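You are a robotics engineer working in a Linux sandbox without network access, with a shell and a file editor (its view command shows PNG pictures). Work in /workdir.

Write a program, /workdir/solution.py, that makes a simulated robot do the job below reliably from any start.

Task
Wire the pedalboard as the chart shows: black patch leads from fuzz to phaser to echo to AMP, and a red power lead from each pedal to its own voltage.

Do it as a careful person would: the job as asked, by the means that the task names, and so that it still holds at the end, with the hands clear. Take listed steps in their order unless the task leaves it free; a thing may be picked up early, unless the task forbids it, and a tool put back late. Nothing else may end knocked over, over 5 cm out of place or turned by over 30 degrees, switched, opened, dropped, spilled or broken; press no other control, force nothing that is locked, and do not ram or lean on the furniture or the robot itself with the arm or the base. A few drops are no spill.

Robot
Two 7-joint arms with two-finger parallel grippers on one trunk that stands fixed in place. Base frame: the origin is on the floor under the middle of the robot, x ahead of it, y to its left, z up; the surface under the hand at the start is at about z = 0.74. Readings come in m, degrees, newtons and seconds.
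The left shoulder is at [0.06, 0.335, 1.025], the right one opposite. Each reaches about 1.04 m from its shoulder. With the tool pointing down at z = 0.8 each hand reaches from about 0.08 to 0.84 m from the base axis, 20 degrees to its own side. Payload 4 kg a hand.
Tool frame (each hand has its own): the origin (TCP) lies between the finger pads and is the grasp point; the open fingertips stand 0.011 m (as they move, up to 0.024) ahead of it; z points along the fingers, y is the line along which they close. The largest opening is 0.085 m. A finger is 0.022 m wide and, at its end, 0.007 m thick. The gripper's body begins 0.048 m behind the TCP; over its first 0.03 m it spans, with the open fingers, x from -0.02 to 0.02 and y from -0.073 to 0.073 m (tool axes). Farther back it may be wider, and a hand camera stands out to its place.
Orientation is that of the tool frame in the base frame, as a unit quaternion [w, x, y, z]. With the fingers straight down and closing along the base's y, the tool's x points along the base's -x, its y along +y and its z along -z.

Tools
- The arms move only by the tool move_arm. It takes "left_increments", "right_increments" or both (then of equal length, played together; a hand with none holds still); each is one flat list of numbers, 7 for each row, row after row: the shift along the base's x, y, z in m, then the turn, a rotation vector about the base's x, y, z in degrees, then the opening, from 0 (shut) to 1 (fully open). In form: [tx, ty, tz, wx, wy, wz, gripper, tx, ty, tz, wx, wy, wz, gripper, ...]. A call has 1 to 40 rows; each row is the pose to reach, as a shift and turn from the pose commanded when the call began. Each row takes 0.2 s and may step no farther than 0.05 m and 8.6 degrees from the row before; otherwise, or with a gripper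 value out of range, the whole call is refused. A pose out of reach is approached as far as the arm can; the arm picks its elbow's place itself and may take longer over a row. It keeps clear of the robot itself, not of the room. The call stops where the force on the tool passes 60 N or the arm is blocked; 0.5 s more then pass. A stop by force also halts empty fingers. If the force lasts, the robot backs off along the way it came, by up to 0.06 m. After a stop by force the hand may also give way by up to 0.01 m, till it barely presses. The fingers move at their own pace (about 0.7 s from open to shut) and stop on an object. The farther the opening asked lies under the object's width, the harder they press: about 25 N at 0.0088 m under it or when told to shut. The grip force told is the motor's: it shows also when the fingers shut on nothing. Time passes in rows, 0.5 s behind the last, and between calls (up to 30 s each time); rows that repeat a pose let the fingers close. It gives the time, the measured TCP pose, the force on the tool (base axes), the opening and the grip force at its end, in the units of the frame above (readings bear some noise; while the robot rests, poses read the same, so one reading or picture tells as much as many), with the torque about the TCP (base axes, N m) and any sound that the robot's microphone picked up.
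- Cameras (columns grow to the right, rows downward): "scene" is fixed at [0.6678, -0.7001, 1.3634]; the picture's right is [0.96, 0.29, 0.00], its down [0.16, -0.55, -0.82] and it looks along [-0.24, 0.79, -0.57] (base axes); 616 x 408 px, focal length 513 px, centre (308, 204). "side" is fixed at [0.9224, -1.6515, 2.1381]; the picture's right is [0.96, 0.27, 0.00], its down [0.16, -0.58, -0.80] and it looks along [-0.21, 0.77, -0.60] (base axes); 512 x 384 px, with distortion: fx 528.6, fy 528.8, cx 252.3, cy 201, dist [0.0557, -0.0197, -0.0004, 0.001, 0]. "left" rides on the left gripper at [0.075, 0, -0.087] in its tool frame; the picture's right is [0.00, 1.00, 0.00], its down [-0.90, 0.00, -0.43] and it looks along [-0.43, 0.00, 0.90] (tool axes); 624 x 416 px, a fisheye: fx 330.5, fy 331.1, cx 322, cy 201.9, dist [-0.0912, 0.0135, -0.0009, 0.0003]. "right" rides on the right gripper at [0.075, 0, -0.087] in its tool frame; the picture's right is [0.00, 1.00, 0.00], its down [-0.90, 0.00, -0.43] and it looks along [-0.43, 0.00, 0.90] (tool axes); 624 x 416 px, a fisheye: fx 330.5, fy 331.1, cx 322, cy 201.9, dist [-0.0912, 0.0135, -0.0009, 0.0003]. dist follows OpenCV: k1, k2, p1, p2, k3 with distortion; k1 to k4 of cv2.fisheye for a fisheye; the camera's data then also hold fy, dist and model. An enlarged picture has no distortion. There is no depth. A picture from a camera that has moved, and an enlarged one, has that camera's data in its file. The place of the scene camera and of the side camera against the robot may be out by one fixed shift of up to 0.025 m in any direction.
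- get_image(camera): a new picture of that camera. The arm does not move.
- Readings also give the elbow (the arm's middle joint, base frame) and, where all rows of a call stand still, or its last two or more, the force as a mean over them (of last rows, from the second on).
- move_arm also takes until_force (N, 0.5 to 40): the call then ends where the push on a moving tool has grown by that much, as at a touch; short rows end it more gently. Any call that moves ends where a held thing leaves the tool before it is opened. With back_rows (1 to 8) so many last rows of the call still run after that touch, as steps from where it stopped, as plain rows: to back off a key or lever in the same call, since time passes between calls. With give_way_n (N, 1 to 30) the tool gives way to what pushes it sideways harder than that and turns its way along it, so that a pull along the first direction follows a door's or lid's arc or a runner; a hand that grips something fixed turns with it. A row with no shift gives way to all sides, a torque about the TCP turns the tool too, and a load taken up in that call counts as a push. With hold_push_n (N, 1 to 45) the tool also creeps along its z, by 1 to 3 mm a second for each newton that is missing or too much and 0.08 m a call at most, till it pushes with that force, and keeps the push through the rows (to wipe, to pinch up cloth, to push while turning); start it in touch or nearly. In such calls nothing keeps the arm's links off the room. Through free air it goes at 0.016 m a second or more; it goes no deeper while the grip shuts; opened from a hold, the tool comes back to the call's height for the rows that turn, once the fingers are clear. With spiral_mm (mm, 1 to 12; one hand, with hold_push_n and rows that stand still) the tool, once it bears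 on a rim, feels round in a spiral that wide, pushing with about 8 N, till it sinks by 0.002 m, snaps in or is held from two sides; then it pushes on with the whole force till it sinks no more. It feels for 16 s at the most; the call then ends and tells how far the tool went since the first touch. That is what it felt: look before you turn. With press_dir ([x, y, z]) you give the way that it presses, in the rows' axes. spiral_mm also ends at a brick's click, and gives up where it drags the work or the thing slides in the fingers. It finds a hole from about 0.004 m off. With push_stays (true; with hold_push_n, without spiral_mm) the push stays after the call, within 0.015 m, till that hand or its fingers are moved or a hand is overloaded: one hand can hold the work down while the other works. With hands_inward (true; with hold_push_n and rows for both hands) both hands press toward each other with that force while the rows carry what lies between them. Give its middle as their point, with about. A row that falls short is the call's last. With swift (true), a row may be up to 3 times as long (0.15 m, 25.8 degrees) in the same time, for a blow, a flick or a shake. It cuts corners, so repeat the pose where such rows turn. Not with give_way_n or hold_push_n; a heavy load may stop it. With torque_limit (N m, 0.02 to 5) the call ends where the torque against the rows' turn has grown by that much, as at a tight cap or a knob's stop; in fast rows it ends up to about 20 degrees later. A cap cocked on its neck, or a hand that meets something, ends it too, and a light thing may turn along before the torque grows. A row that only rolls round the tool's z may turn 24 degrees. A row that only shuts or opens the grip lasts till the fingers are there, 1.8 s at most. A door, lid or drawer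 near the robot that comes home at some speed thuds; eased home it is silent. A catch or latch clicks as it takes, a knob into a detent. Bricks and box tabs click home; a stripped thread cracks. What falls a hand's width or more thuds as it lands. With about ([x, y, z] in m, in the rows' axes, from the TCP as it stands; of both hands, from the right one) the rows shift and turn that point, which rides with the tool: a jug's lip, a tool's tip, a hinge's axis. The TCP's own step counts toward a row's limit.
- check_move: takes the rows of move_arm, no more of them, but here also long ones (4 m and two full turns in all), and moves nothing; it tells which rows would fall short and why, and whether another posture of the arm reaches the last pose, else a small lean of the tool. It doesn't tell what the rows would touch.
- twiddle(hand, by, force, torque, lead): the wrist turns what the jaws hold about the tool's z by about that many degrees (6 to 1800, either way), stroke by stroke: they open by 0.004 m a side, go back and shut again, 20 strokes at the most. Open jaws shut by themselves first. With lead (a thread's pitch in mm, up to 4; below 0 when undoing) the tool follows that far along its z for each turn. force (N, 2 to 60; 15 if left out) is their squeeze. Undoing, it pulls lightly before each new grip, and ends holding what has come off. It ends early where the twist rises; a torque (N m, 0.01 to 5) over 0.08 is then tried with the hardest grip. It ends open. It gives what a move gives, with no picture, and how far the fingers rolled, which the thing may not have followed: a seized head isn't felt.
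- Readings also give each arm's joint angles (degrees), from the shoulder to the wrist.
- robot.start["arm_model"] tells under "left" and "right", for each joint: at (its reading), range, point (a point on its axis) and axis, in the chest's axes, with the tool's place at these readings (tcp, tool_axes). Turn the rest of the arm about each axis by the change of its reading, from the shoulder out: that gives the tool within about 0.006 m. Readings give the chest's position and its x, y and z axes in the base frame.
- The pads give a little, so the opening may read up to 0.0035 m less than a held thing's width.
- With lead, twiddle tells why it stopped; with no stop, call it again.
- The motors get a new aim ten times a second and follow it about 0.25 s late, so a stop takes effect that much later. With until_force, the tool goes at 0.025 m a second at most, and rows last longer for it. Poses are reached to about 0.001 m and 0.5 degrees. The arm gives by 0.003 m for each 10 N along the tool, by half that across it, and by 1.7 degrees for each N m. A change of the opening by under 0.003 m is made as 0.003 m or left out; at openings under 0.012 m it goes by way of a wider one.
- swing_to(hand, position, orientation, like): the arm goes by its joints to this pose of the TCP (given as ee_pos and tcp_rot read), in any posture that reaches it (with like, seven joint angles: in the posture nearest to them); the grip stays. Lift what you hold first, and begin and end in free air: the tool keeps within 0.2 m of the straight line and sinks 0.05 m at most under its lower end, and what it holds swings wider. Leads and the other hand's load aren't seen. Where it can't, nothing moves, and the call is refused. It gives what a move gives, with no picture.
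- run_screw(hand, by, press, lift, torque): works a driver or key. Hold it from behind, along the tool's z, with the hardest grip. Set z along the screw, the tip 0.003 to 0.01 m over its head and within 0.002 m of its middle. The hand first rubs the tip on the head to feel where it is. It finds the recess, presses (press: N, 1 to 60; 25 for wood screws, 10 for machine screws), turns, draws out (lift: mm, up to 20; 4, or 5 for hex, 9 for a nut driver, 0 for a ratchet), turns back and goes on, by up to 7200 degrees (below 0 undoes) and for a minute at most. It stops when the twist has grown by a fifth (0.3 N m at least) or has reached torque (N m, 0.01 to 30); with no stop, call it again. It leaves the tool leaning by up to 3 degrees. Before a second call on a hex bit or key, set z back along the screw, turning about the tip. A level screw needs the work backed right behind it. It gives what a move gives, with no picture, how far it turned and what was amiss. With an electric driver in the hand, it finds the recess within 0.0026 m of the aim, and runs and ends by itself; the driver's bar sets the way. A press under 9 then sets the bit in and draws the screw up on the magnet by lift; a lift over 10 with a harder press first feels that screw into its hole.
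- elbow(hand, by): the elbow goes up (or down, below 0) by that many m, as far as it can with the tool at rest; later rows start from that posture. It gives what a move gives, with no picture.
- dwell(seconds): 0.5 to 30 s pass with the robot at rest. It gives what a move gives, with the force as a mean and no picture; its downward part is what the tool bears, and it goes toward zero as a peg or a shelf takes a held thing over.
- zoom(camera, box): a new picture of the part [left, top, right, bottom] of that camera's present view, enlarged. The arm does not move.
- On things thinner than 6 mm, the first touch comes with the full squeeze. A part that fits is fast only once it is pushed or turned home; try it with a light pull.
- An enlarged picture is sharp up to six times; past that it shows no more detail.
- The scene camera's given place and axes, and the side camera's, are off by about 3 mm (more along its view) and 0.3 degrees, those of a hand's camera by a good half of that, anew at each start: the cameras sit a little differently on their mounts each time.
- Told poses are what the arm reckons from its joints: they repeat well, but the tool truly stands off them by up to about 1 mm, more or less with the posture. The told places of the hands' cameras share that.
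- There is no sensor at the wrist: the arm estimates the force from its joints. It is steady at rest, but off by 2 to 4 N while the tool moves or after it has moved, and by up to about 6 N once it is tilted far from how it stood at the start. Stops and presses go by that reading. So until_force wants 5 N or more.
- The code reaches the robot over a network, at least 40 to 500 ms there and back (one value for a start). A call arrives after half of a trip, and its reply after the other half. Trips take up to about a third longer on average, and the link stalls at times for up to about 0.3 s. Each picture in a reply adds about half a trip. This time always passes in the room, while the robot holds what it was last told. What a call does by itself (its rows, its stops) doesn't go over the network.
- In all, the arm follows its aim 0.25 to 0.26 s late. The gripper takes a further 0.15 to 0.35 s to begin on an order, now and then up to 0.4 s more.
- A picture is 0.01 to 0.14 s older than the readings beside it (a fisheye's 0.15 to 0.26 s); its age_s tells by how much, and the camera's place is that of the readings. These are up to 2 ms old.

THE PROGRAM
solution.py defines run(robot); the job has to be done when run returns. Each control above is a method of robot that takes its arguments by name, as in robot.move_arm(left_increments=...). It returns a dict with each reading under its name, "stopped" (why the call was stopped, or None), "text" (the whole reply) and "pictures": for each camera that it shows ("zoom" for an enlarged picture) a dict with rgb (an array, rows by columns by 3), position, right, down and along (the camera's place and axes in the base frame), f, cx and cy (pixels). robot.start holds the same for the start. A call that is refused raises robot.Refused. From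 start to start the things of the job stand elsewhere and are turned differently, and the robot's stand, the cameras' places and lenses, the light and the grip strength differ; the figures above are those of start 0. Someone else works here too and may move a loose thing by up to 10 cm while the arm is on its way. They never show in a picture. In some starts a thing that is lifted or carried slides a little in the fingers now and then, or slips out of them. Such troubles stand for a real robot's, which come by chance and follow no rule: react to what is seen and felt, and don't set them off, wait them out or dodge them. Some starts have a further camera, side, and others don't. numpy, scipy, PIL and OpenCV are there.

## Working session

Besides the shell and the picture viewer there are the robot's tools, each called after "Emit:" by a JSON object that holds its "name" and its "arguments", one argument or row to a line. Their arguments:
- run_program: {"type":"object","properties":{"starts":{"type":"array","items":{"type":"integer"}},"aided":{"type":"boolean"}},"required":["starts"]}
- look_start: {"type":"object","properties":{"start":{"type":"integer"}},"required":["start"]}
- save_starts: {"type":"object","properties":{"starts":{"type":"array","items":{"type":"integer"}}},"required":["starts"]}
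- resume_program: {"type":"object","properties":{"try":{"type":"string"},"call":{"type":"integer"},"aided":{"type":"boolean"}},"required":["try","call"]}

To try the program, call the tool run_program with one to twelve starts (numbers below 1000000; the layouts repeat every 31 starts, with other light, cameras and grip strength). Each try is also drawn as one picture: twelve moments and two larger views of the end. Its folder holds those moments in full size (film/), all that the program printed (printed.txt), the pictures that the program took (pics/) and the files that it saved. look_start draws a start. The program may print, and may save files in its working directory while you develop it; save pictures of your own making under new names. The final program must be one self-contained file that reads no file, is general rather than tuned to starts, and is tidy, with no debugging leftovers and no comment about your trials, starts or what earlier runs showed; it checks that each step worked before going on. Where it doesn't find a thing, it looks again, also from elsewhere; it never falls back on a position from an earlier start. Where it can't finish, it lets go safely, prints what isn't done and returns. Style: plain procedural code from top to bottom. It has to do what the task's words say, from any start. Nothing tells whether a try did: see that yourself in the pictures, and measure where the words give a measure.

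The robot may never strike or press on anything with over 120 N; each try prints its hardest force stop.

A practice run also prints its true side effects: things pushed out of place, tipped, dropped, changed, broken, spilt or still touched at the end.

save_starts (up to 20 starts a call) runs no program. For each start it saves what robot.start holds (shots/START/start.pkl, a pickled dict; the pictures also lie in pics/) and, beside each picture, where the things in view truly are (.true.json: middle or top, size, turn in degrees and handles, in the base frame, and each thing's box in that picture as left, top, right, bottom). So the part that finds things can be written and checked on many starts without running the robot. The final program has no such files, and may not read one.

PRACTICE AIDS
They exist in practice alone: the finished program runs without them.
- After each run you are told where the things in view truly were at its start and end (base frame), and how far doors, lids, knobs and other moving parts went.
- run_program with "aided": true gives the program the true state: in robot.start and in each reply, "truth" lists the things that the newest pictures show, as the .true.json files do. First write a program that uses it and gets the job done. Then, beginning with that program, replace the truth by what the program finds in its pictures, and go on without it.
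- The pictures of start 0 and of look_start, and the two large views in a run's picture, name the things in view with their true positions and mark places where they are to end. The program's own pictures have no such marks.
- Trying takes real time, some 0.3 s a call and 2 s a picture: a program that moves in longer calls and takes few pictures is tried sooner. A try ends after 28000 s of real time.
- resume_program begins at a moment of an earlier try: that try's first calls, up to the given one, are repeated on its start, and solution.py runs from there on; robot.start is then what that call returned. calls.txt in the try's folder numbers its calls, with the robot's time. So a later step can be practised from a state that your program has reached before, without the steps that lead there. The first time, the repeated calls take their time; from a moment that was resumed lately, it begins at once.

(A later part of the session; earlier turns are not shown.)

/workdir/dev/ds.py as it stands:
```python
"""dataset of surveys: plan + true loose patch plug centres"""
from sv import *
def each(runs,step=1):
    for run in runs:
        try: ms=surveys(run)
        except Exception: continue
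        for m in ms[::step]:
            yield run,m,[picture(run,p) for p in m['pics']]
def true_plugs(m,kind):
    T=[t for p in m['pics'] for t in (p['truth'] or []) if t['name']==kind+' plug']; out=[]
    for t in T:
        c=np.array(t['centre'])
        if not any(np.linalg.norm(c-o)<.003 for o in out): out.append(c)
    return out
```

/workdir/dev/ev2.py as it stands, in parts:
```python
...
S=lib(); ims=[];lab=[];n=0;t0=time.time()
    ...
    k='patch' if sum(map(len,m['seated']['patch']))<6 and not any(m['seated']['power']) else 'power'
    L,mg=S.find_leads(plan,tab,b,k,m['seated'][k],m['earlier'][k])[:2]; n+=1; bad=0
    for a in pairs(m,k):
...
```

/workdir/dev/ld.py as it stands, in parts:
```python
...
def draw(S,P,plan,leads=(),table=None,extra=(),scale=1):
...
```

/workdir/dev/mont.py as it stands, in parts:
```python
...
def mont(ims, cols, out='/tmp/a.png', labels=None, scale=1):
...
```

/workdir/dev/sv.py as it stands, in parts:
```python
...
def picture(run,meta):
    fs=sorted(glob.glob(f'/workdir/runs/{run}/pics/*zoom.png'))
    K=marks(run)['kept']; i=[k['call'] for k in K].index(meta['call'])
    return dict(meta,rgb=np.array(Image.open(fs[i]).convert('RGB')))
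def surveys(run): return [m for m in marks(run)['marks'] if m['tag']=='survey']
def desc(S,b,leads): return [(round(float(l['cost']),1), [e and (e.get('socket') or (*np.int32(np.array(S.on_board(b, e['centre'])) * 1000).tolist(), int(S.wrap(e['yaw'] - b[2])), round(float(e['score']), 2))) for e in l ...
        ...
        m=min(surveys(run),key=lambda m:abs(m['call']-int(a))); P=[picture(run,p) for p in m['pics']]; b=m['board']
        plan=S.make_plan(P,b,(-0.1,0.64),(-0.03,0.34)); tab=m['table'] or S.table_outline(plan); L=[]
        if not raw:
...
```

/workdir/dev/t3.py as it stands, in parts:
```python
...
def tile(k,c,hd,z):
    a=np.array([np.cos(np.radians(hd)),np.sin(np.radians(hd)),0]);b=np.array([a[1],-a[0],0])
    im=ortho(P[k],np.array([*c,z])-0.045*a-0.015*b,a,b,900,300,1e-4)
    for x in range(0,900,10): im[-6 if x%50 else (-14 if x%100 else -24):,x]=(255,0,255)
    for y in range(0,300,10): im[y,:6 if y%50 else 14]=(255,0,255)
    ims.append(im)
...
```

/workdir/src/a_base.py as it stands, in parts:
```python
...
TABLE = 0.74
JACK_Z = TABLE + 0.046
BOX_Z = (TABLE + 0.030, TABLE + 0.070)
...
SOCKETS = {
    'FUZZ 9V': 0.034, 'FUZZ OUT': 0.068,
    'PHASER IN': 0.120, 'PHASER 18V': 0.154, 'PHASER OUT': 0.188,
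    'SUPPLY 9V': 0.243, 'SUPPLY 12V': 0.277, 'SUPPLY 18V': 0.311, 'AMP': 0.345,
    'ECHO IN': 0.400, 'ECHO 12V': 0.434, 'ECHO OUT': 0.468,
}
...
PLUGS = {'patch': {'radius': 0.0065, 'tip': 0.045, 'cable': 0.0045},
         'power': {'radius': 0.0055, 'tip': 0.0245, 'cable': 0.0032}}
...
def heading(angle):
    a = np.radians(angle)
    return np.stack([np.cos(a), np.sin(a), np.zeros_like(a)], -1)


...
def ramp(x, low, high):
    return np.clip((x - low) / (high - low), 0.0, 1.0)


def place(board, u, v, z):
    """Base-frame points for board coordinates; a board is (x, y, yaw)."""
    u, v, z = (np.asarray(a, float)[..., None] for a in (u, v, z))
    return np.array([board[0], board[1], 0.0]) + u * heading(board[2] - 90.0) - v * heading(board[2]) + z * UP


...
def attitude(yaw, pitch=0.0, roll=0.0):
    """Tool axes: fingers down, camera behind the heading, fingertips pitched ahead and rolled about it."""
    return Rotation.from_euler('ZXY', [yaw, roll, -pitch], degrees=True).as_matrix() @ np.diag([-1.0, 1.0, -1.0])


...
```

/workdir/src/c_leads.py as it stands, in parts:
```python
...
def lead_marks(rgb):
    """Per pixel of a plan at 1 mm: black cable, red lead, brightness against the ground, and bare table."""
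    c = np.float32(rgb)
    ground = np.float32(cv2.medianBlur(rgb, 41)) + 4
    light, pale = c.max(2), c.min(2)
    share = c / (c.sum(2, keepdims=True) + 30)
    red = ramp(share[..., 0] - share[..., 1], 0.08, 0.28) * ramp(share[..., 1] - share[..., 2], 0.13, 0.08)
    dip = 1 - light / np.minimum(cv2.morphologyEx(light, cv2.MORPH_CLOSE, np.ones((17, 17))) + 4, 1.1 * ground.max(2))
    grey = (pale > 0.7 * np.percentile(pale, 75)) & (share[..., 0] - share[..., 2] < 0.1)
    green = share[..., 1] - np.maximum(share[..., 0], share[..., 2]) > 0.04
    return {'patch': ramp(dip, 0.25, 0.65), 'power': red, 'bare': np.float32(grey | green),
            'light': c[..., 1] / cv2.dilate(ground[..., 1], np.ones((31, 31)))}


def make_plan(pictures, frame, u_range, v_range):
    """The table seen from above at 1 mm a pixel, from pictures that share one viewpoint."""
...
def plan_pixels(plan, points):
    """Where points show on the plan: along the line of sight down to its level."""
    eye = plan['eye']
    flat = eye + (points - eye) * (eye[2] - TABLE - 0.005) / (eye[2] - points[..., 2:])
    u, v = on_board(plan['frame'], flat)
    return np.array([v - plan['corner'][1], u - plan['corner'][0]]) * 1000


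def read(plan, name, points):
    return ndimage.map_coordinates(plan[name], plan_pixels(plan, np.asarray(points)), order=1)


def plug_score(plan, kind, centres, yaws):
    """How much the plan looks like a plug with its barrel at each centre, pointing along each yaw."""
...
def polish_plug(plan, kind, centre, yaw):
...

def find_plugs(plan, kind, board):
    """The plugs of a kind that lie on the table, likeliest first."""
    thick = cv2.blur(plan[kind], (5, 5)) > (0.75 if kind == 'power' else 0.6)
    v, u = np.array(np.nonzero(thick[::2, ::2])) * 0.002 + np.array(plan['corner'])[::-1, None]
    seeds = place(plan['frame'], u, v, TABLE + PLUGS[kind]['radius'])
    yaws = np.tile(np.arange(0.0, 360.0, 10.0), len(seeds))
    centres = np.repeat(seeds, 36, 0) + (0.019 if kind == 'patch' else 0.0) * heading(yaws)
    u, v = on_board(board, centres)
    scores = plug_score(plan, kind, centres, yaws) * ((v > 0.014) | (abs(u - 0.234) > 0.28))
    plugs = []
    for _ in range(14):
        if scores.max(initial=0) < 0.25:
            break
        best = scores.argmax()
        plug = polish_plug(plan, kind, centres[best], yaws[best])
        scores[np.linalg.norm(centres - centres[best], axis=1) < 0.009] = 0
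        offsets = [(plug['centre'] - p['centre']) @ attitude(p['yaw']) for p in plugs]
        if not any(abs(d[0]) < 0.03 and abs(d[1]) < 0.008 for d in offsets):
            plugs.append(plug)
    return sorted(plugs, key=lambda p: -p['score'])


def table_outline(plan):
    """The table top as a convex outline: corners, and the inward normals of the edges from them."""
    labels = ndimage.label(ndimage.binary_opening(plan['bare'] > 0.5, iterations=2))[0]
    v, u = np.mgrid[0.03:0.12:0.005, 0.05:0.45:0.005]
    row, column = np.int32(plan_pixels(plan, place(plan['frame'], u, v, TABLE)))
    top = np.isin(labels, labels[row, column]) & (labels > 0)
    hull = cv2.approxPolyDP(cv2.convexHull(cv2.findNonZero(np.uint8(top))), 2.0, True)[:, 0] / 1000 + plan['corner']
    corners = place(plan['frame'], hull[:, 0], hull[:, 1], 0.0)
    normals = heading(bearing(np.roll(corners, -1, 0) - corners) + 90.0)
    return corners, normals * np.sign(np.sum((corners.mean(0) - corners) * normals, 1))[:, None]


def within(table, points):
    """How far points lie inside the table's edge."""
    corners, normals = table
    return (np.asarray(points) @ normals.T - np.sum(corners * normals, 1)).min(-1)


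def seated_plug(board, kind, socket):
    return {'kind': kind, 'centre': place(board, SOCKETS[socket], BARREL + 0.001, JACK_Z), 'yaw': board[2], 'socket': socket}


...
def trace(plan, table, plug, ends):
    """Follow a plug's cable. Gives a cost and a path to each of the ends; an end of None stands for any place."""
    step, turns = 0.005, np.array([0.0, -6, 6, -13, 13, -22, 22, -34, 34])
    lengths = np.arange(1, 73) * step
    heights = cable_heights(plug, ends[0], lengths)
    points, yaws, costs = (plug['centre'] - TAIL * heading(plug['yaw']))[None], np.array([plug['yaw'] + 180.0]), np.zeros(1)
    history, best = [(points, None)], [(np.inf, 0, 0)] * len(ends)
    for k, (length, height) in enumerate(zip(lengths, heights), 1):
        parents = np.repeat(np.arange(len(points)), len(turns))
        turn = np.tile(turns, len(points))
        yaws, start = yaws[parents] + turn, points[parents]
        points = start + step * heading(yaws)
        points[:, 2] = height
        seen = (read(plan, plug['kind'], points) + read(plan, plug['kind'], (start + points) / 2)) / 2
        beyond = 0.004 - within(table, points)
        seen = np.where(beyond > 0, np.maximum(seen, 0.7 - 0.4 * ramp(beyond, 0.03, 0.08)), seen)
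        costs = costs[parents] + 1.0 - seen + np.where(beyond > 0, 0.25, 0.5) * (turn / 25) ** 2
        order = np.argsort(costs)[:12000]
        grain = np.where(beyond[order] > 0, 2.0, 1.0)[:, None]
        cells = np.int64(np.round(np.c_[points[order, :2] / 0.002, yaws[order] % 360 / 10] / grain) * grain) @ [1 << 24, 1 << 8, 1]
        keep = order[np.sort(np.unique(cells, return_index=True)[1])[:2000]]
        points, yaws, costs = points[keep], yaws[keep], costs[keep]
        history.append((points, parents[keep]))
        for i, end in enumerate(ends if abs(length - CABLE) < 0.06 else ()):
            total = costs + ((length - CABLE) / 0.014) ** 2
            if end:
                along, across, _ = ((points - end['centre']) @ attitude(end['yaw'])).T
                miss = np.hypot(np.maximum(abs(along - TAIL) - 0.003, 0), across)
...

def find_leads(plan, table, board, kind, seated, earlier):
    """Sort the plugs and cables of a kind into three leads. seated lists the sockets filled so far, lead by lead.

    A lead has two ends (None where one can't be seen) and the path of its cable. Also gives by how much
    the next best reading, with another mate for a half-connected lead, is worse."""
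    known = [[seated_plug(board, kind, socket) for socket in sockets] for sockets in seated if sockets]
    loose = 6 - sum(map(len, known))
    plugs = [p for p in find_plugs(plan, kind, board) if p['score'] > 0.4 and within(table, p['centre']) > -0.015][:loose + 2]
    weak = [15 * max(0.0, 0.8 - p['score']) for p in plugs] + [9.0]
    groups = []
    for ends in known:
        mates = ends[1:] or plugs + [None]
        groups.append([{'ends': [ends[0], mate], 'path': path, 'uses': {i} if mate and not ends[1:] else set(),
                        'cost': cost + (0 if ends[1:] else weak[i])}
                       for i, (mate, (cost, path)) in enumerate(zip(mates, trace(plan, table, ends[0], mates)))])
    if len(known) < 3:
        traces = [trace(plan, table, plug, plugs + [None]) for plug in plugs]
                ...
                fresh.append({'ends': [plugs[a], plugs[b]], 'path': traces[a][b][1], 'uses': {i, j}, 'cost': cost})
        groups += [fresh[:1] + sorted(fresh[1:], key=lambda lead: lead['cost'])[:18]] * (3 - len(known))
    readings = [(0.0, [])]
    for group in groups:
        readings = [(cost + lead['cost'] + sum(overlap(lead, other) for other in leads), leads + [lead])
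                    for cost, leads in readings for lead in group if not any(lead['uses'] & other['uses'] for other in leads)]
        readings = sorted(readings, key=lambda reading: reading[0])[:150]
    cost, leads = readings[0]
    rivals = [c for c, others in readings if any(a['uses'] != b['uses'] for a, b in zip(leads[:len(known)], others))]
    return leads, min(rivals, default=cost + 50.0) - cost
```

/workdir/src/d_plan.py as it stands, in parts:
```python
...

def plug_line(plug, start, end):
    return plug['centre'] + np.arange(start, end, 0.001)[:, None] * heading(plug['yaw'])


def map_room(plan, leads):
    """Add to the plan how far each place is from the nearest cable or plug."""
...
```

View /tmp/a.png

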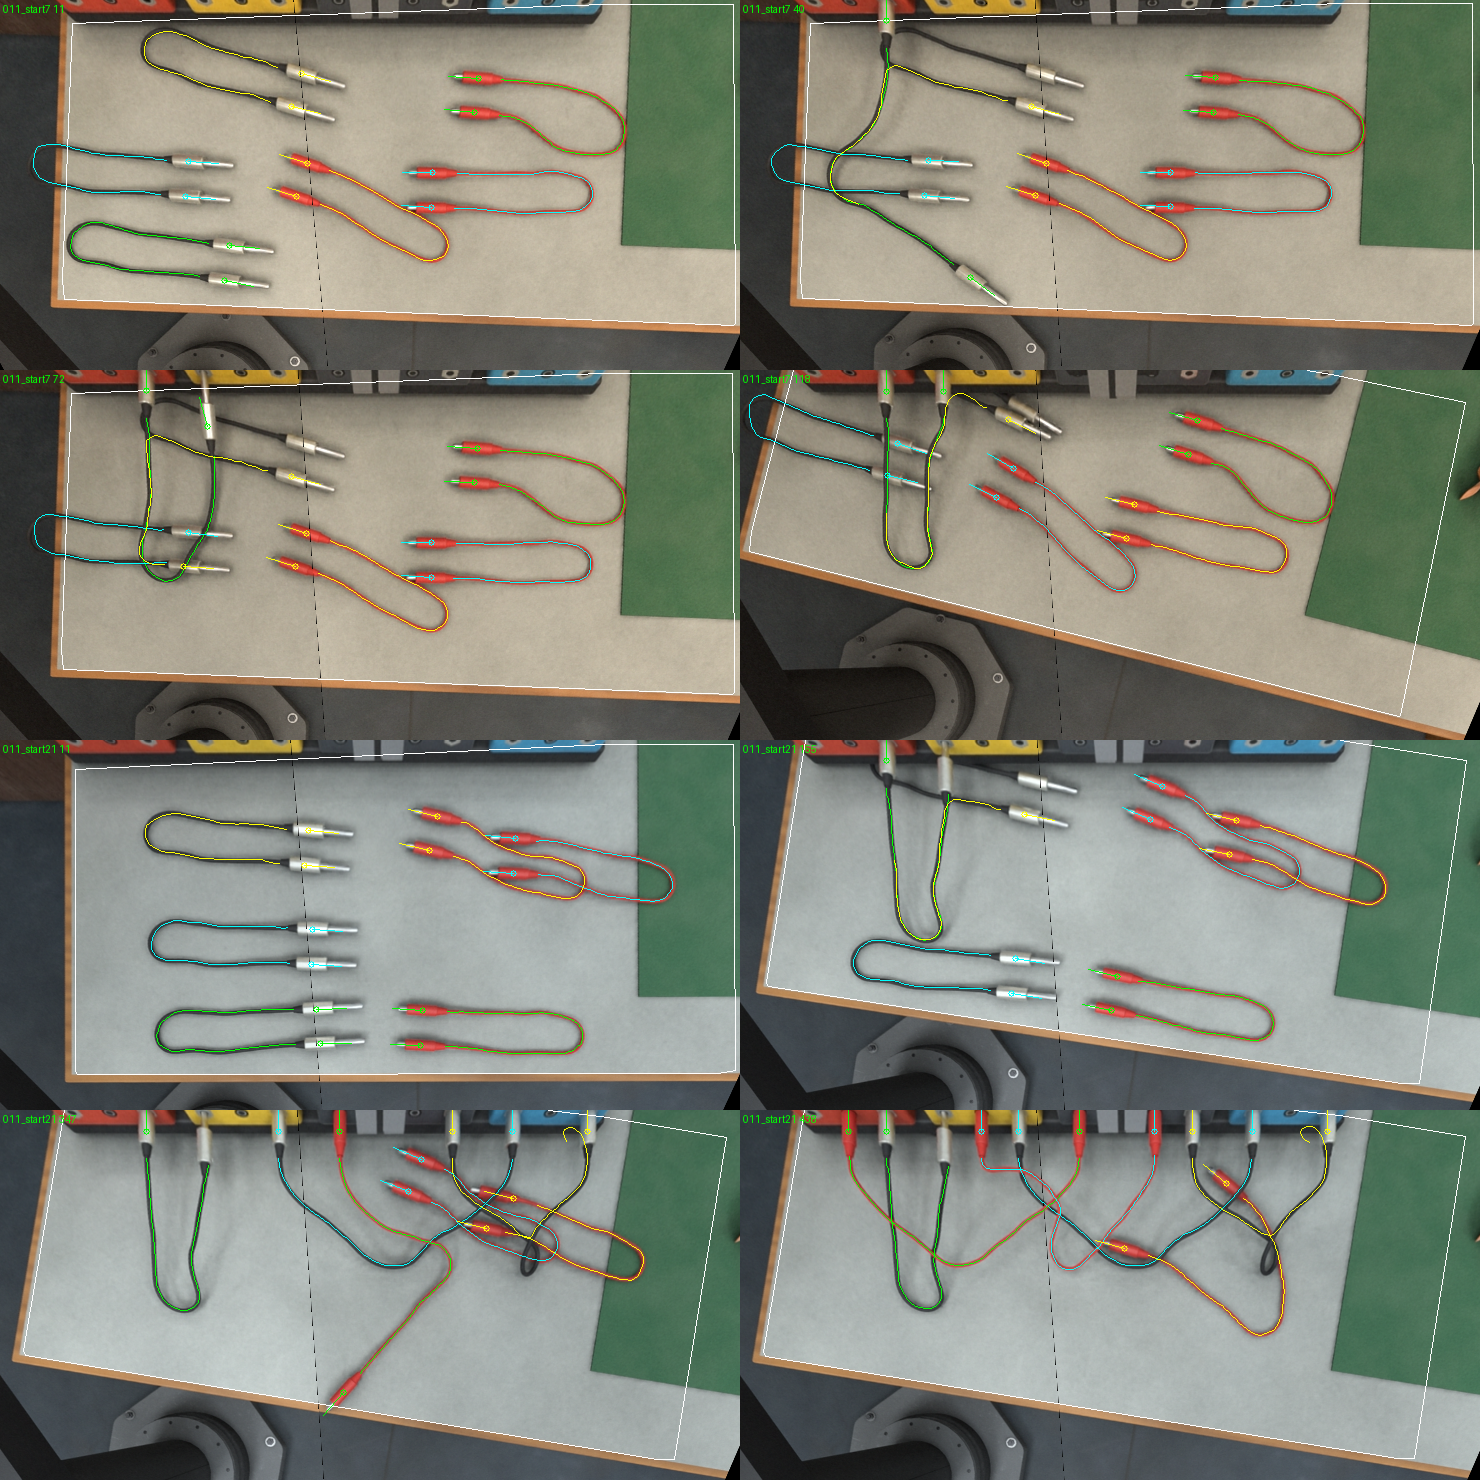

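```bash
cd /workdir; cat dev/ev2.py; python3 - <<'E'
p='/workdir/src/c_leads.py'; s=open(p).read()
a=s.index("def find_plugs("); b=s.index("def table_outline(")
s=s[:a]+'''def find_plugs(plan, table, kind):
    """The plugs of a kind that lie on the table, likeliest first."""
    thick = cv2.blur(plan[kind], (5, 5)) > (0.75 if kind == 'power' else 0.6)
    v, u = np.array(np.nonzero(thick[::2, ::2])) * 0.002 + np.array(plan['corner'])[::-1, None]
    seeds = place(plan['frame'], u, v, TABLE + PLUGS[kind]['radius'])
    yaws = np.tile(np.arange(0.0, 360.0, 10.0), len(seeds))
    centres = np.repeat(seeds, 36, 0) + (0.019 if kind == 'patch' else 0.0) * heading(yaws)
    scores = plug_score(plan, kind, centres, yaws) * (read(plan, 'hidden', centres) < 0.5)
    plugs = []
    for _ in range(24):
        if scores.max(initial=0) < 0.25:
            break
        best = scores.argmax()
        plug = polish_plug(plan, kind, centres[best], yaws[best])
        scores[np.linalg.norm(centres - centres[best], axis=1) < 0.009] = 0
        offsets = [(plug['centre'] - p['centre']) @ attitude(p['yaw']) for p in plugs]
        if not any(abs(d[0]) < 0.03 and abs(d[1]) < 0.008 for d in offsets):
            plugs.append(plug)
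    plugs = [p for p in plugs if p['score'] > 0.4 and within(table, p['centre']) > -0.015 and read(plan, 'hidden', [p['centre']]) < 0.5]
    return sorted(plugs, key=lambda p: -p['score'])


def plug_line(plug, start, end):
    return plug['centre'] + np.arange(start, end, 0.001)[:, None] * heading(plug['yaw'])


def paint(plan, image, points, width, value):
    cv2.polylines(image, [np.int32(np.round(plan_pixels(plan, points)[::-1].T))], False, value, width)


def map_hidden(plan, sockets):
    """Add to the plan where the board and the plugs in these sockets hide the table."""
    board, hidden = plan['frame'], np.zeros(plan['seen'].shape, np.uint8)
    paint(plan, hidden, place(board, [-0.015, 0.483], -0.012, BOX_Z[0]), 46, 1)
    for socket in sockets:
        paint(plan, hidden, place(board, SOCKETS[socket], [0.0, 0.028], JACK_Z), 15, 1)
    plan['hidden'] = np.float32(hidden)


'''+s[b:]
s=s.replace("np.array([0.0, -6, 6, -13, 13, -22, 22, -34, 34])","np.array([0.0, -6, 6, -13, 13, -22, 22, -34, 34, -48, 48])")
s=s.replace("""        costs = costs[parents] + 1.0 - seen + np.where(beyond > 0, 0.25, 0.5) * (turn / 25) ** 2
        order = np.argsort(costs)[:12000]
        grain = np.where(beyond[order] > 0, 2.0, 1.0)[:, None]
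""","""        seen = np.maximum(seen, 0.5 * read(plan, 'hidden', points))
        costs = costs[parents] + 1.0 - seen + np.where(beyond > 0, 0.25, 0.5) * np.minimum((turn / 25) ** 2, abs(turn) / 25)
        order = np.argsort(costs)[:18000]
        grain = np.where((beyond[order] > 0) | (costs[order] > costs.min() + 2.0), 2.0, 1.0)[:, None]
""")
s=s.replace("def find_leads(plan, table, board, kind, seated, earlier):","def find_leads(plan, table, kind, plugs, seated, earlier):")
s=s.replace("""    known = [[seated_plug(board, kind, socket) for socket in sockets] for sockets in seated if sockets]
    loose = 6 - sum(map(len, known))
    plugs = [p for p in find_plugs(plan, kind, board) if p['score'] > 0.4 and within(table, p['centre']) > -0.015][:loose + 2]
""","""    known = [[seated_plug(plan['frame'], kind, socket) for socket in sockets] for sockets in seated if sockets]
    plugs = plugs[:8 - sum(map(len, known))]
""")
s=s.replace("any(a['uses'] != b['uses'] for a, b in zip(leads[:len(known)], others))","any(b['uses'] - a['uses'] for a, b in zip(leads[:len(known)], others))")
open(p,'w').write(s)
p='/workdir/dev/sv.py'; s=open(p).read()
s=s.replace("tab=m['table'] or S.table_outline(plan); L=[]","tab=m['table'] or S.table_outline(plan); L=[]; S.map_hidden(plan,[s for k in S.PLUGS for l in m['seated'][k] for s in l])")
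s=s.replace("S.find_leads(plan,tab,b,k,m['seated'][k],m['earlier'][k])","S.find_leads(plan,tab,k,S.find_plugs(plan,tab,k),m['seated'][k],m['earlier'][k])")
open(p,'w').write(s)
p='/workdir/src/d_plan.py'; s=open(p).read()
s=s.replace('''def plug_line(plug, start, end):
    return plug['centre'] + np.arange(start, end, 0.001)[:, None] * heading(plug['yaw'])


''','');open(p,'w').write(s)
E
cd dev; time python3 sv.py 011_start7 11 40 72 130 011_start21 11 155 345 440 2>&1 | cut -c1-260
```

```text
from ds import *
S=lib(); ims=[];lab=[];n=0;t0=time.time()
def pairs(m,kind):
    out=[]
    for p in m['pics']:
        T=p['truth'] or []
        for i,t in enumerate(T[:-2]):
            if t['name']==kind+' lead' and T[i+1]['name']==T[i+2]['name']==kind+' plug': out.append([np.array(T[i+k]['centre']) for k in (1,2)])
    return out
for run,m,P in each(sys.argv[2:],int(sys.argv[1])):
    if run=='011_start7' and m['call']>165: continue
    b=m['board']; plan=S.make_plan(P,b,(-0.1,0.64),(-0.03,0.34)); tab=m['table'] or S.table_outline(plan)
    k='patch' if sum(map(len,m['seated']['patch']))<6 and not any(m['seated']['power']) else 'power'
    L,mg=S.find_leads(plan,tab,b,k,m['seated'][k],m['earlier'][k])[:2]; n+=1; bad=0
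    for a in pairs(m,k):
        ok=any(all(e for e in l['ends']) and min(max(np.linalg.norm((e['centre']-c)[:2]) for e,c in zip(l['ends'],o)) for o in (a,a[::-1]))<.018 for l in L)
        bad+=not ok
    if bad or mg<6 or max(l['cost'] for l in L)>16: print(run,m['call'],'BAD'*bool(bad),desc(S,b,L),round(mg,1))
    if bad: ims.append(draw(S,P,plan,L,tab)); lab.append(f'{run} {m["call"]}')
print(n,'surveys',time.time()-t0)
if ims: mont(ims[:6],2,labels=lab[:6])
011_start7 11 patch [(2.8, [(124, 250, -100, 0.99), (129, 215, -95, 0.99)]), (7.2, [(85, 166, -95, 0.97), (88, 131, -93, 0.99)]), (17.3, [(191, 76, -103, 0.98), None])] 50.0
011_start7 11 power [(2.6, [(373, 82, 84, 0.99), (377, 47, 86, 0.97)]), (3.0, [(196, 166, 72, 0.93), (207, 133, 72, 0.93)]), (2.9, [(330, 176, 86, 0.91), (331, 142, 89, 1.0)])] 50.0
011_start7 40 patch [(3.9, ['FUZZ OUT', (130, 247, -127, 0.99)]), (7.3, [(84, 165, -94, 0.97), (88, 130, -92, 0.97)]), (14.2, [(191, 77, -104, 0.99), None])] 3.8
011_start7 40 power [(-0.5, [(372, 82, 85, 1.0), (375, 47, 85, 0.99)]), (-0.1, [(329, 142, 89, 1.0), (329, 176, 86, 0.89)]), (-0.0, [(195, 165, 72, 0.96), (205, 132, 71, 0.94)])] 50.0
011_start7 72 patch [(10.3, ['FUZZ OUT', (107, 26, 14, 0.67)]), (7.5, [(88, 132, -97, 0.89), (84, 166, -94, 0.83)]), (14.6, [(191, 77, -104, 0.99), None])] 5.4
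011_start7 72 power [(-0.4, [(373, 82, 86, 1.0), (377, 48, 86, 0.99)]), (-0.2, [(331, 142, 89, 1.0), (330, 176, 86, 0.92)]), (0.1, [(206, 133, 72, 0.94), (195, 165, 73, 0.9)])] 50.0
011_start7 118 patch [(7.2, ['FUZZ OUT', 'PHASER IN']), (7.7, [(57, 43, -108, 0.79), (48, 75, -104, 0.79)]), (19.4, [(182, 10, -134, 0.75), None])] 50.0
011_start7 118 power [(-0.6, [(357, 20, 73, 0.97), (347, 54, 72, 0.99)]), (-0.2, [(294, 104, 76, 1.0), (286, 138, 75, 0.86)]), (-0.1, [(156, 96, 63, 0.88), (172, 68, 59, 0.83)])] 50.0
011_start21 11 patch [(3.2, [(220, 273, -89, 0.93), (216, 238, -89, 0.93)]), (4.1, [(212, 159, -94, 0.86), (211, 194, -94, 0.88)]), (5.0, [(208, 61, -95, 0.89), (204, 95, -95, 0.84)])] 50.0
011_start21 11 power [(3.5, [(412, 103, 86, 0.85), (414, 68, 84, 0.88)]), (4.4, [(328, 80, 76, 0.95), (337, 46, 76, 0.95)]), (2.9, [(321, 239, 86, 0.99), (319, 275, 88, 0.98)])] 50.0
011_start21 155 patch [(7.5, ['FUZZ OUT', (106, 11, 2, 0.72)]), (0.6, [(171, 223, -98, 0.92), (175, 188, -97, 0.89)]), (16.7, [(184, 44, -101, 0.79), None])] 9.9
011_start21 155 power [(0.0, [(271, 239, 78, 0.99), (277, 205, 77, 0.98)]), (0.4, [(395, 49, 77, 0.85), (388, 84, 78, 0.86)]), (1.5, [(309, 48, 67, 0.94), (322, 16, 67, 0.92)])] 50.0
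011_start21 347 patch [(6.6, ['FUZZ OUT', (105, 11, 1, 0.73)]), (10.2, ['PHASER OUT', 'ECHO IN']), (19.0, ['AMP', 'ECHO OUT'])] 42.4
011_start21 347 power [(2.9, ['SUPPLY 9V', (243, 252, 138, 0.98)]), (7.7, [(307, 51, 67, 0.93), (320, 19, 67, 0.91)]), (14.7, [(412, 58, 75, 0.41), (386, 88, 77, 0.82)])] 48.7
011_start21 438 patch [(8.7, ['FUZZ OUT', (105, 10, 0, 0.76)]), (11.4, ['PHASER OUT', 'ECHO IN']), (18.9, ['AMP', 'ECHO OUT'])] 41.2
011_start21 438 power [(3.3, ['SUPPLY 9V', 'FUZZ 9V']), (9.1, ['PHASER 18V', 'SUPPLY 18V']), (5.2, [(284, 108, 74, 0.93), (386, 43, 49, 0.87)])] 50.0
real	1m5.243s
user	1m4.693s
sys	0m0.718s
```

View /tmp/a.png

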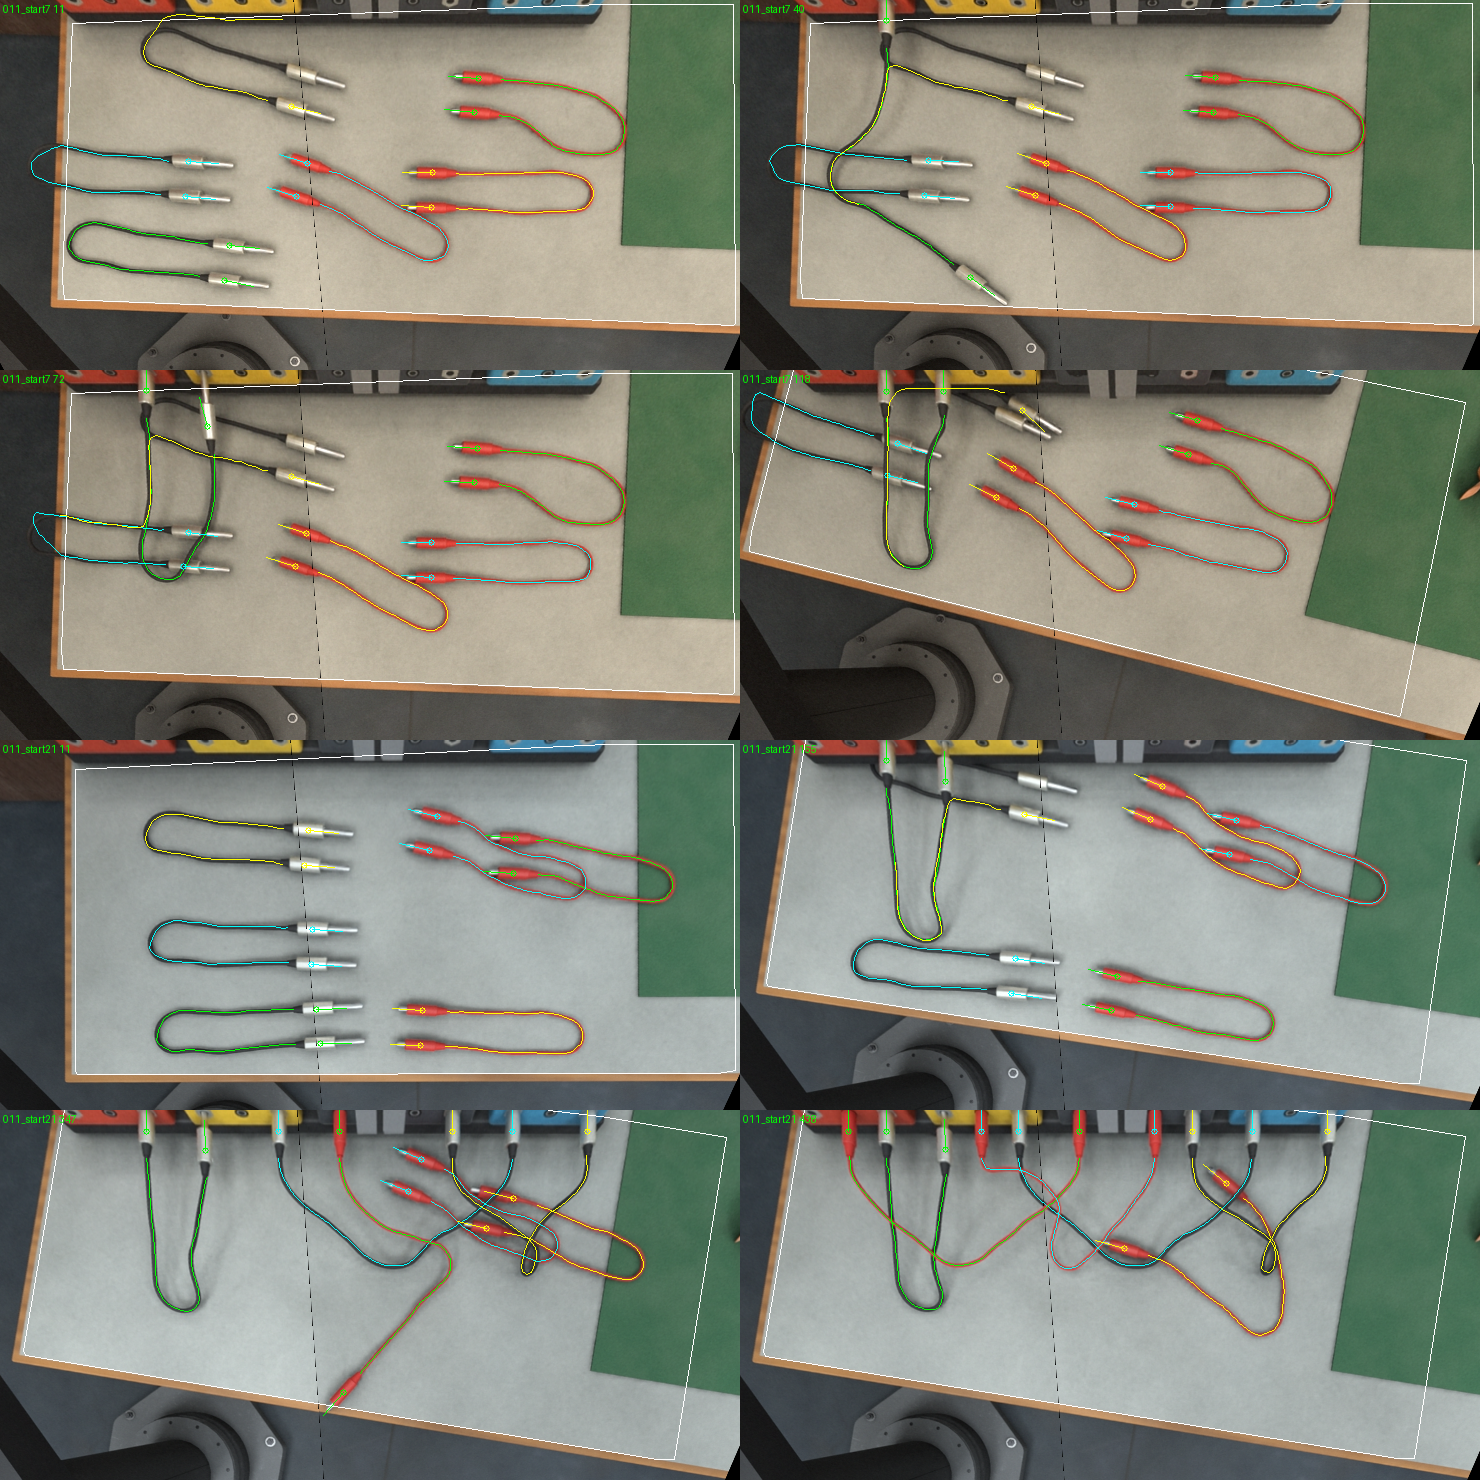

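```bash
cd /workdir/dev; python3 - <<'E'
from ds import *
S=lib(); ims=[]
for run,c in (('011_start7',11),('011_start7',40),('011_start21',155)):
    m=min(surveys(run),key=lambda m:abs(m['call']-c)); P=[picture(run,p) for p in m['pics']]; b=m['board']
    plan=S.make_plan(P,b,(-0.1,0.64),(-0.03,0.34)); tab=m['table'] or S.table_outline(plan); S.map_hidden(plan,[s for k in S.PLUGS for l in m['seated'][k] for s in l])
    pl=S.find_plugs(plan,tab,'patch'); print(desc(S,b,[{'cost':0,'ends':pl}]))
    ims+=[draw(S,P,plan,scale=2)[:260,200:800], cv2.resize(np.uint8(np.dstack([plan['patch'],plan['patch'],np.maximum(plan['hidden']*.5,plan['patch'])])*255),None,fx=2,fy=2)[:260,200:800]]
mont(ims,2)
E
```

```text
[(0.0, [(124, 250, -100, 0.99), (88, 131, -93, 0.99), (129, 215, -95, 0.99), (191, 76, -103, 0.98), (85, 166, -95, 0.97), (201, 44, -105, 0.95)])]
[(0.0, [(130, 247, -127, 0.99), (191, 77, -104, 0.99), (201, 43, -104, 0.97), (88, 130, -92, 0.97), (84, 165, -94, 0.97)])]
[(0.0, [(171, 223, -98, 0.92), (175, 188, -97, 0.89), (184, 44, -101, 0.79), (106, 11, 2, 0.72)])]
```

View /tmp/a.png

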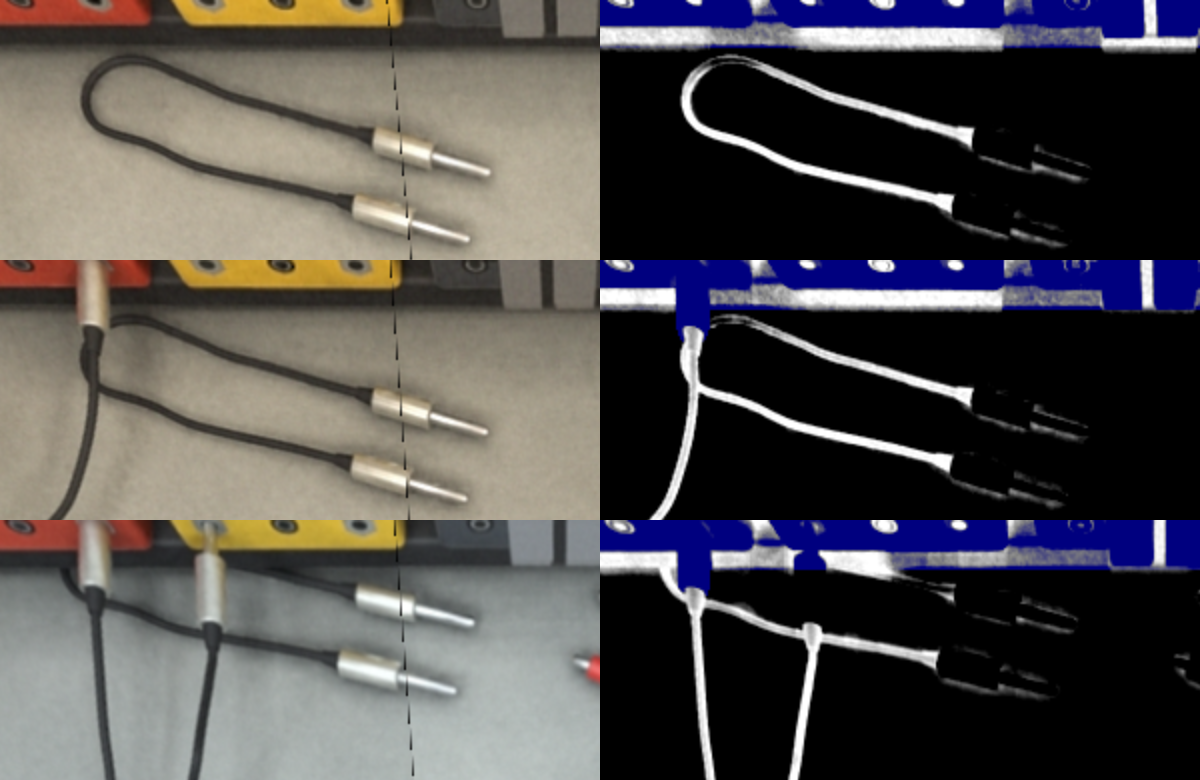

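```bash
cd /workdir; python3 - <<'E'
p='/workdir/src/c_leads.py'; s=open(p).read()
s=s.replace("ground = np.float32(cv2.medianBlur(rgb, 41)) + 4","ground = cv2.dilate(np.float32(cv2.medianBlur(rgb, 41)) + 4, np.ones((31, 31)))")
s=s.replace("""    return {'patch': ramp(dip, 0.25, 0.65), 'power': red, 'bare': np.float32(grey | green),
            'light': c[..., 1] / cv2.dilate(ground[..., 1], np.ones((31, 31)))}""","""    return {'patch': ramp(dip, 0.25, 0.65), 'power': red, 'bare': np.float32(grey | green), 'light': c[..., 1] / ground[..., 1]}""")
s=s.replace("paint(plan, hidden, place(board, [-0.015, 0.483], -0.012, BOX_Z[0]), 46, 1)","paint(plan, hidden, place(board, [-0.01, 0.478], -0.014, TABLE), 50, 1)")
s=s.replace("seen = np.maximum(seen, 0.5 * read(plan, 'hidden', points))","seen = seen + (0.5 - seen) * read(plan, 'hidden', points)")
open(p,'w').write(s)
p='/workdir/dev/ev2.py'; s=open(p).read()
s=s.replace("L,mg=S.find_leads(plan,tab,b,k,m['seated'][k],m['earlier'][k])[:2]","S.map_hidden(plan,[s for q in S.PLUGS for l in m['seated'][q] for s in l]); L,mg=S.find_leads(plan,tab,k,S.find_plugs(plan,tab,k),m['seated'][k],m['earlier'][k])[:2]")
open(p,'w').write(s)
E
cd dev; (python3 ev2.py 1 011_start0 011_start3 > /tmp/o1 2>&1 &  python3 ev2.py 1 011_start7 010_start14 010_start18 010_start24 010_start25 010_start4 010_start5 > /tmp/o2 2>&1; wait); cut -c1-230 /tmp/o1 /tmp/o2
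```

```text
011_start3 226  [(-0.7, [(337, 248, 87, 0.98), (333, 283, 86, 0.97)]), (1.3, [(354, 208, 104, 0.98), (346, 174, 101, 0.99)]), (23.0, [(318, 80, 112, 1.0), None])] 50.0
011_start3 250  [(4.8, ['SUPPLY 9V', (323, 234, 135, 0.97)]), (-0.9, [(336, 251, 88, 0.83), (334, 284, 87, 0.98)]), (26.5, [(305, 48, 111, 1.0), None])] 33.8
011_start3 263  [(5.3, ['SUPPLY 9V', (226, 182, 114, 1.0)]), (-0.5, [(334, 284, 87, 0.95), (336, 250, 91, 0.96)]), (22.9, [(317, 82, 111, 0.91), None])] 36.6
011_start3 286  [(2.3, ['SUPPLY 9V', 'FUZZ 9V']), (-0.5, [(336, 250, 90, 0.98), (332, 283, 86, 0.97)]), (23.1, [(317, 80, 112, 1.0), None])] 50.0
45 surveys 162.31918597221375
011_start7 88 BAD [(5.0, ['FUZZ OUT', (137, 138, -52, 0.95)]), (26.1, [(169, 19, -117, 0.64), None]), (7.2, [(63, 43, -105, 0.77), (51, 78, -107, 0.85)])] 1.5
011_start7 118 BAD [(6.6, ['FUZZ OUT', 'PHASER IN']), (7.7, [(48, 75, -104, 0.79), (57, 43, -108, 0.79)]), (21.6, [(168, 19, -117, 0.65), None])] 50.0
5 surveys 23.734761476516724
```

```bash
cd /workdir; python3 - <<'E'
p='/workdir/src/c_leads.py'; s=open(p).read()
s=s.replace("paint(plan, hidden, place(board, [-0.01, 0.478], -0.014, TABLE), 50, 1)","paint(plan, hidden, place(board, [-0.01, 0.478], -0.010, BOX_Z[0]), 46, 1)")
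open(p,'w').write(s)
E
cd dev; (python3 ev2.py 3 011_start3 011_start21 > /tmp/o1 2>&1 &  python3 ev2.py 1 011_start7 > /tmp/o2 2>&1; wait); cut -c1-230 /tmp/o1 /tmp/o2; python3 sv.py 011_start7 11 40 011_start3 226 250 | cut -c1-230
```

```text
011_start21 145 BAD [(5.3, ['FUZZ OUT', (107, 8, -6, 0.82)]), (0.4, [(174, 188, -98, 0.91), (171, 222, -98, 0.96)]), (15.6, [(182, 44, -107, 0.85), None])] 17.6
011_start21 195  [(6.7, ['FUZZ OUT', (106, 9, 2, 0.77)]), (6.6, ['PHASER OUT', (250, 251, -133, 0.94)]), (10.4, [(195, 131, -96, 0.83), (191, 28, -60, 0.78)])] 5.2
011_start21 347 BAD [(2.9, ['SUPPLY 9V', (243, 252, 138, 0.98)]), (7.7, [(307, 51, 67, 0.93), (320, 19, 67, 0.91)]), (14.7, [(412, 58, 75, 0.41), (386, 88, 77, 0.82)])] 48.7
17 surveys 64.78138136863708
011_start7 88 BAD [(5.0, ['FUZZ OUT', (137, 138, -52, 0.95)]), (26.8, [(169, 19, -117, 0.64), None]), (7.2, [(63, 43, -105, 0.77), (51, 78, -107, 0.85)])] 1.2
011_start7 118 BAD [(6.5, ['FUZZ OUT', 'PHASER IN']), (7.8, [(57, 43, -108, 0.79), (48, 75, -104, 0.79)]), (22.3, [(182, 10, -134, 0.78), None])] 50.0
5 surveys 27.507519245147705
011_start7 11 patch [(2.8, [(124, 250, -100, 0.99), (129, 215, -95, 0.99)]), (6.9, [(88, 131, -93, 0.99), (85, 166, -95, 0.97)]), (9.5, [(201, 44, -105, 0.95), (191, 76, -103, 0.98)])] 50.0
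011_start7 11 power [(2.6, [(373, 82, 84, 0.99), (377, 47, 86, 0.97)]), (3.0, [(196, 166, 72, 0.93), (207, 133, 72, 0.93)]), (2.9, [(330, 176, 86, 0.91), (331, 142, 89, 1.0)])] 50.0
011_start7 40 patch [(3.8, ['FUZZ OUT', (130, 247, -127, 0.99)]), (7.3, [(88, 130, -92, 0.97), (84, 165, -94, 0.97)]), (7.9, [(201, 43, -104, 0.97), (191, 77, -104, 0.99)])] 6.6
011_start7 40 power [(-0.5, [(372, 82, 85, 1.0), (375, 47, 85, 0.99)]), (-0.1, [(329, 142, 89, 1.0), (329, 176, 86, 0.89)]), (-0.0, [(195, 165, 72, 0.96), (205, 132, 71, 0.94)])] 50.0
011_start3 226 patch [(4.5, ['FUZZ OUT', 'PHASER IN']), (3.6, ['PHASER OUT', 'ECHO IN']), (3.0, ['AMP', 'ECHO OUT'])] 50.0
011_start3 226 power [(-0.7, [(337, 248, 87, 0.98), (333, 283, 86, 0.97)]), (1.3, [(354, 208, 104, 0.98), (346, 174, 101, 0.99)]), (8.6, [(318, 80, 112, 1.0), (306, 47, 110, 1.0)])] 50.0
011_start3 250 patch [(4.4, ['FUZZ OUT', 'PHASER IN']), (4.5, ['PHASER OUT', 'ECHO IN']), (3.1, ['AMP', 'ECHO OUT'])] 50.0
011_start3 250 power [(4.8, ['SUPPLY 9V', (323, 234, 135, 0.97)]), (-0.9, [(336, 251, 88, 0.83), (334, 284, 87, 0.98)]), (8.7, [(305, 48, 111, 1.0), (316, 82, 112, 0.77)])] 48.2
```

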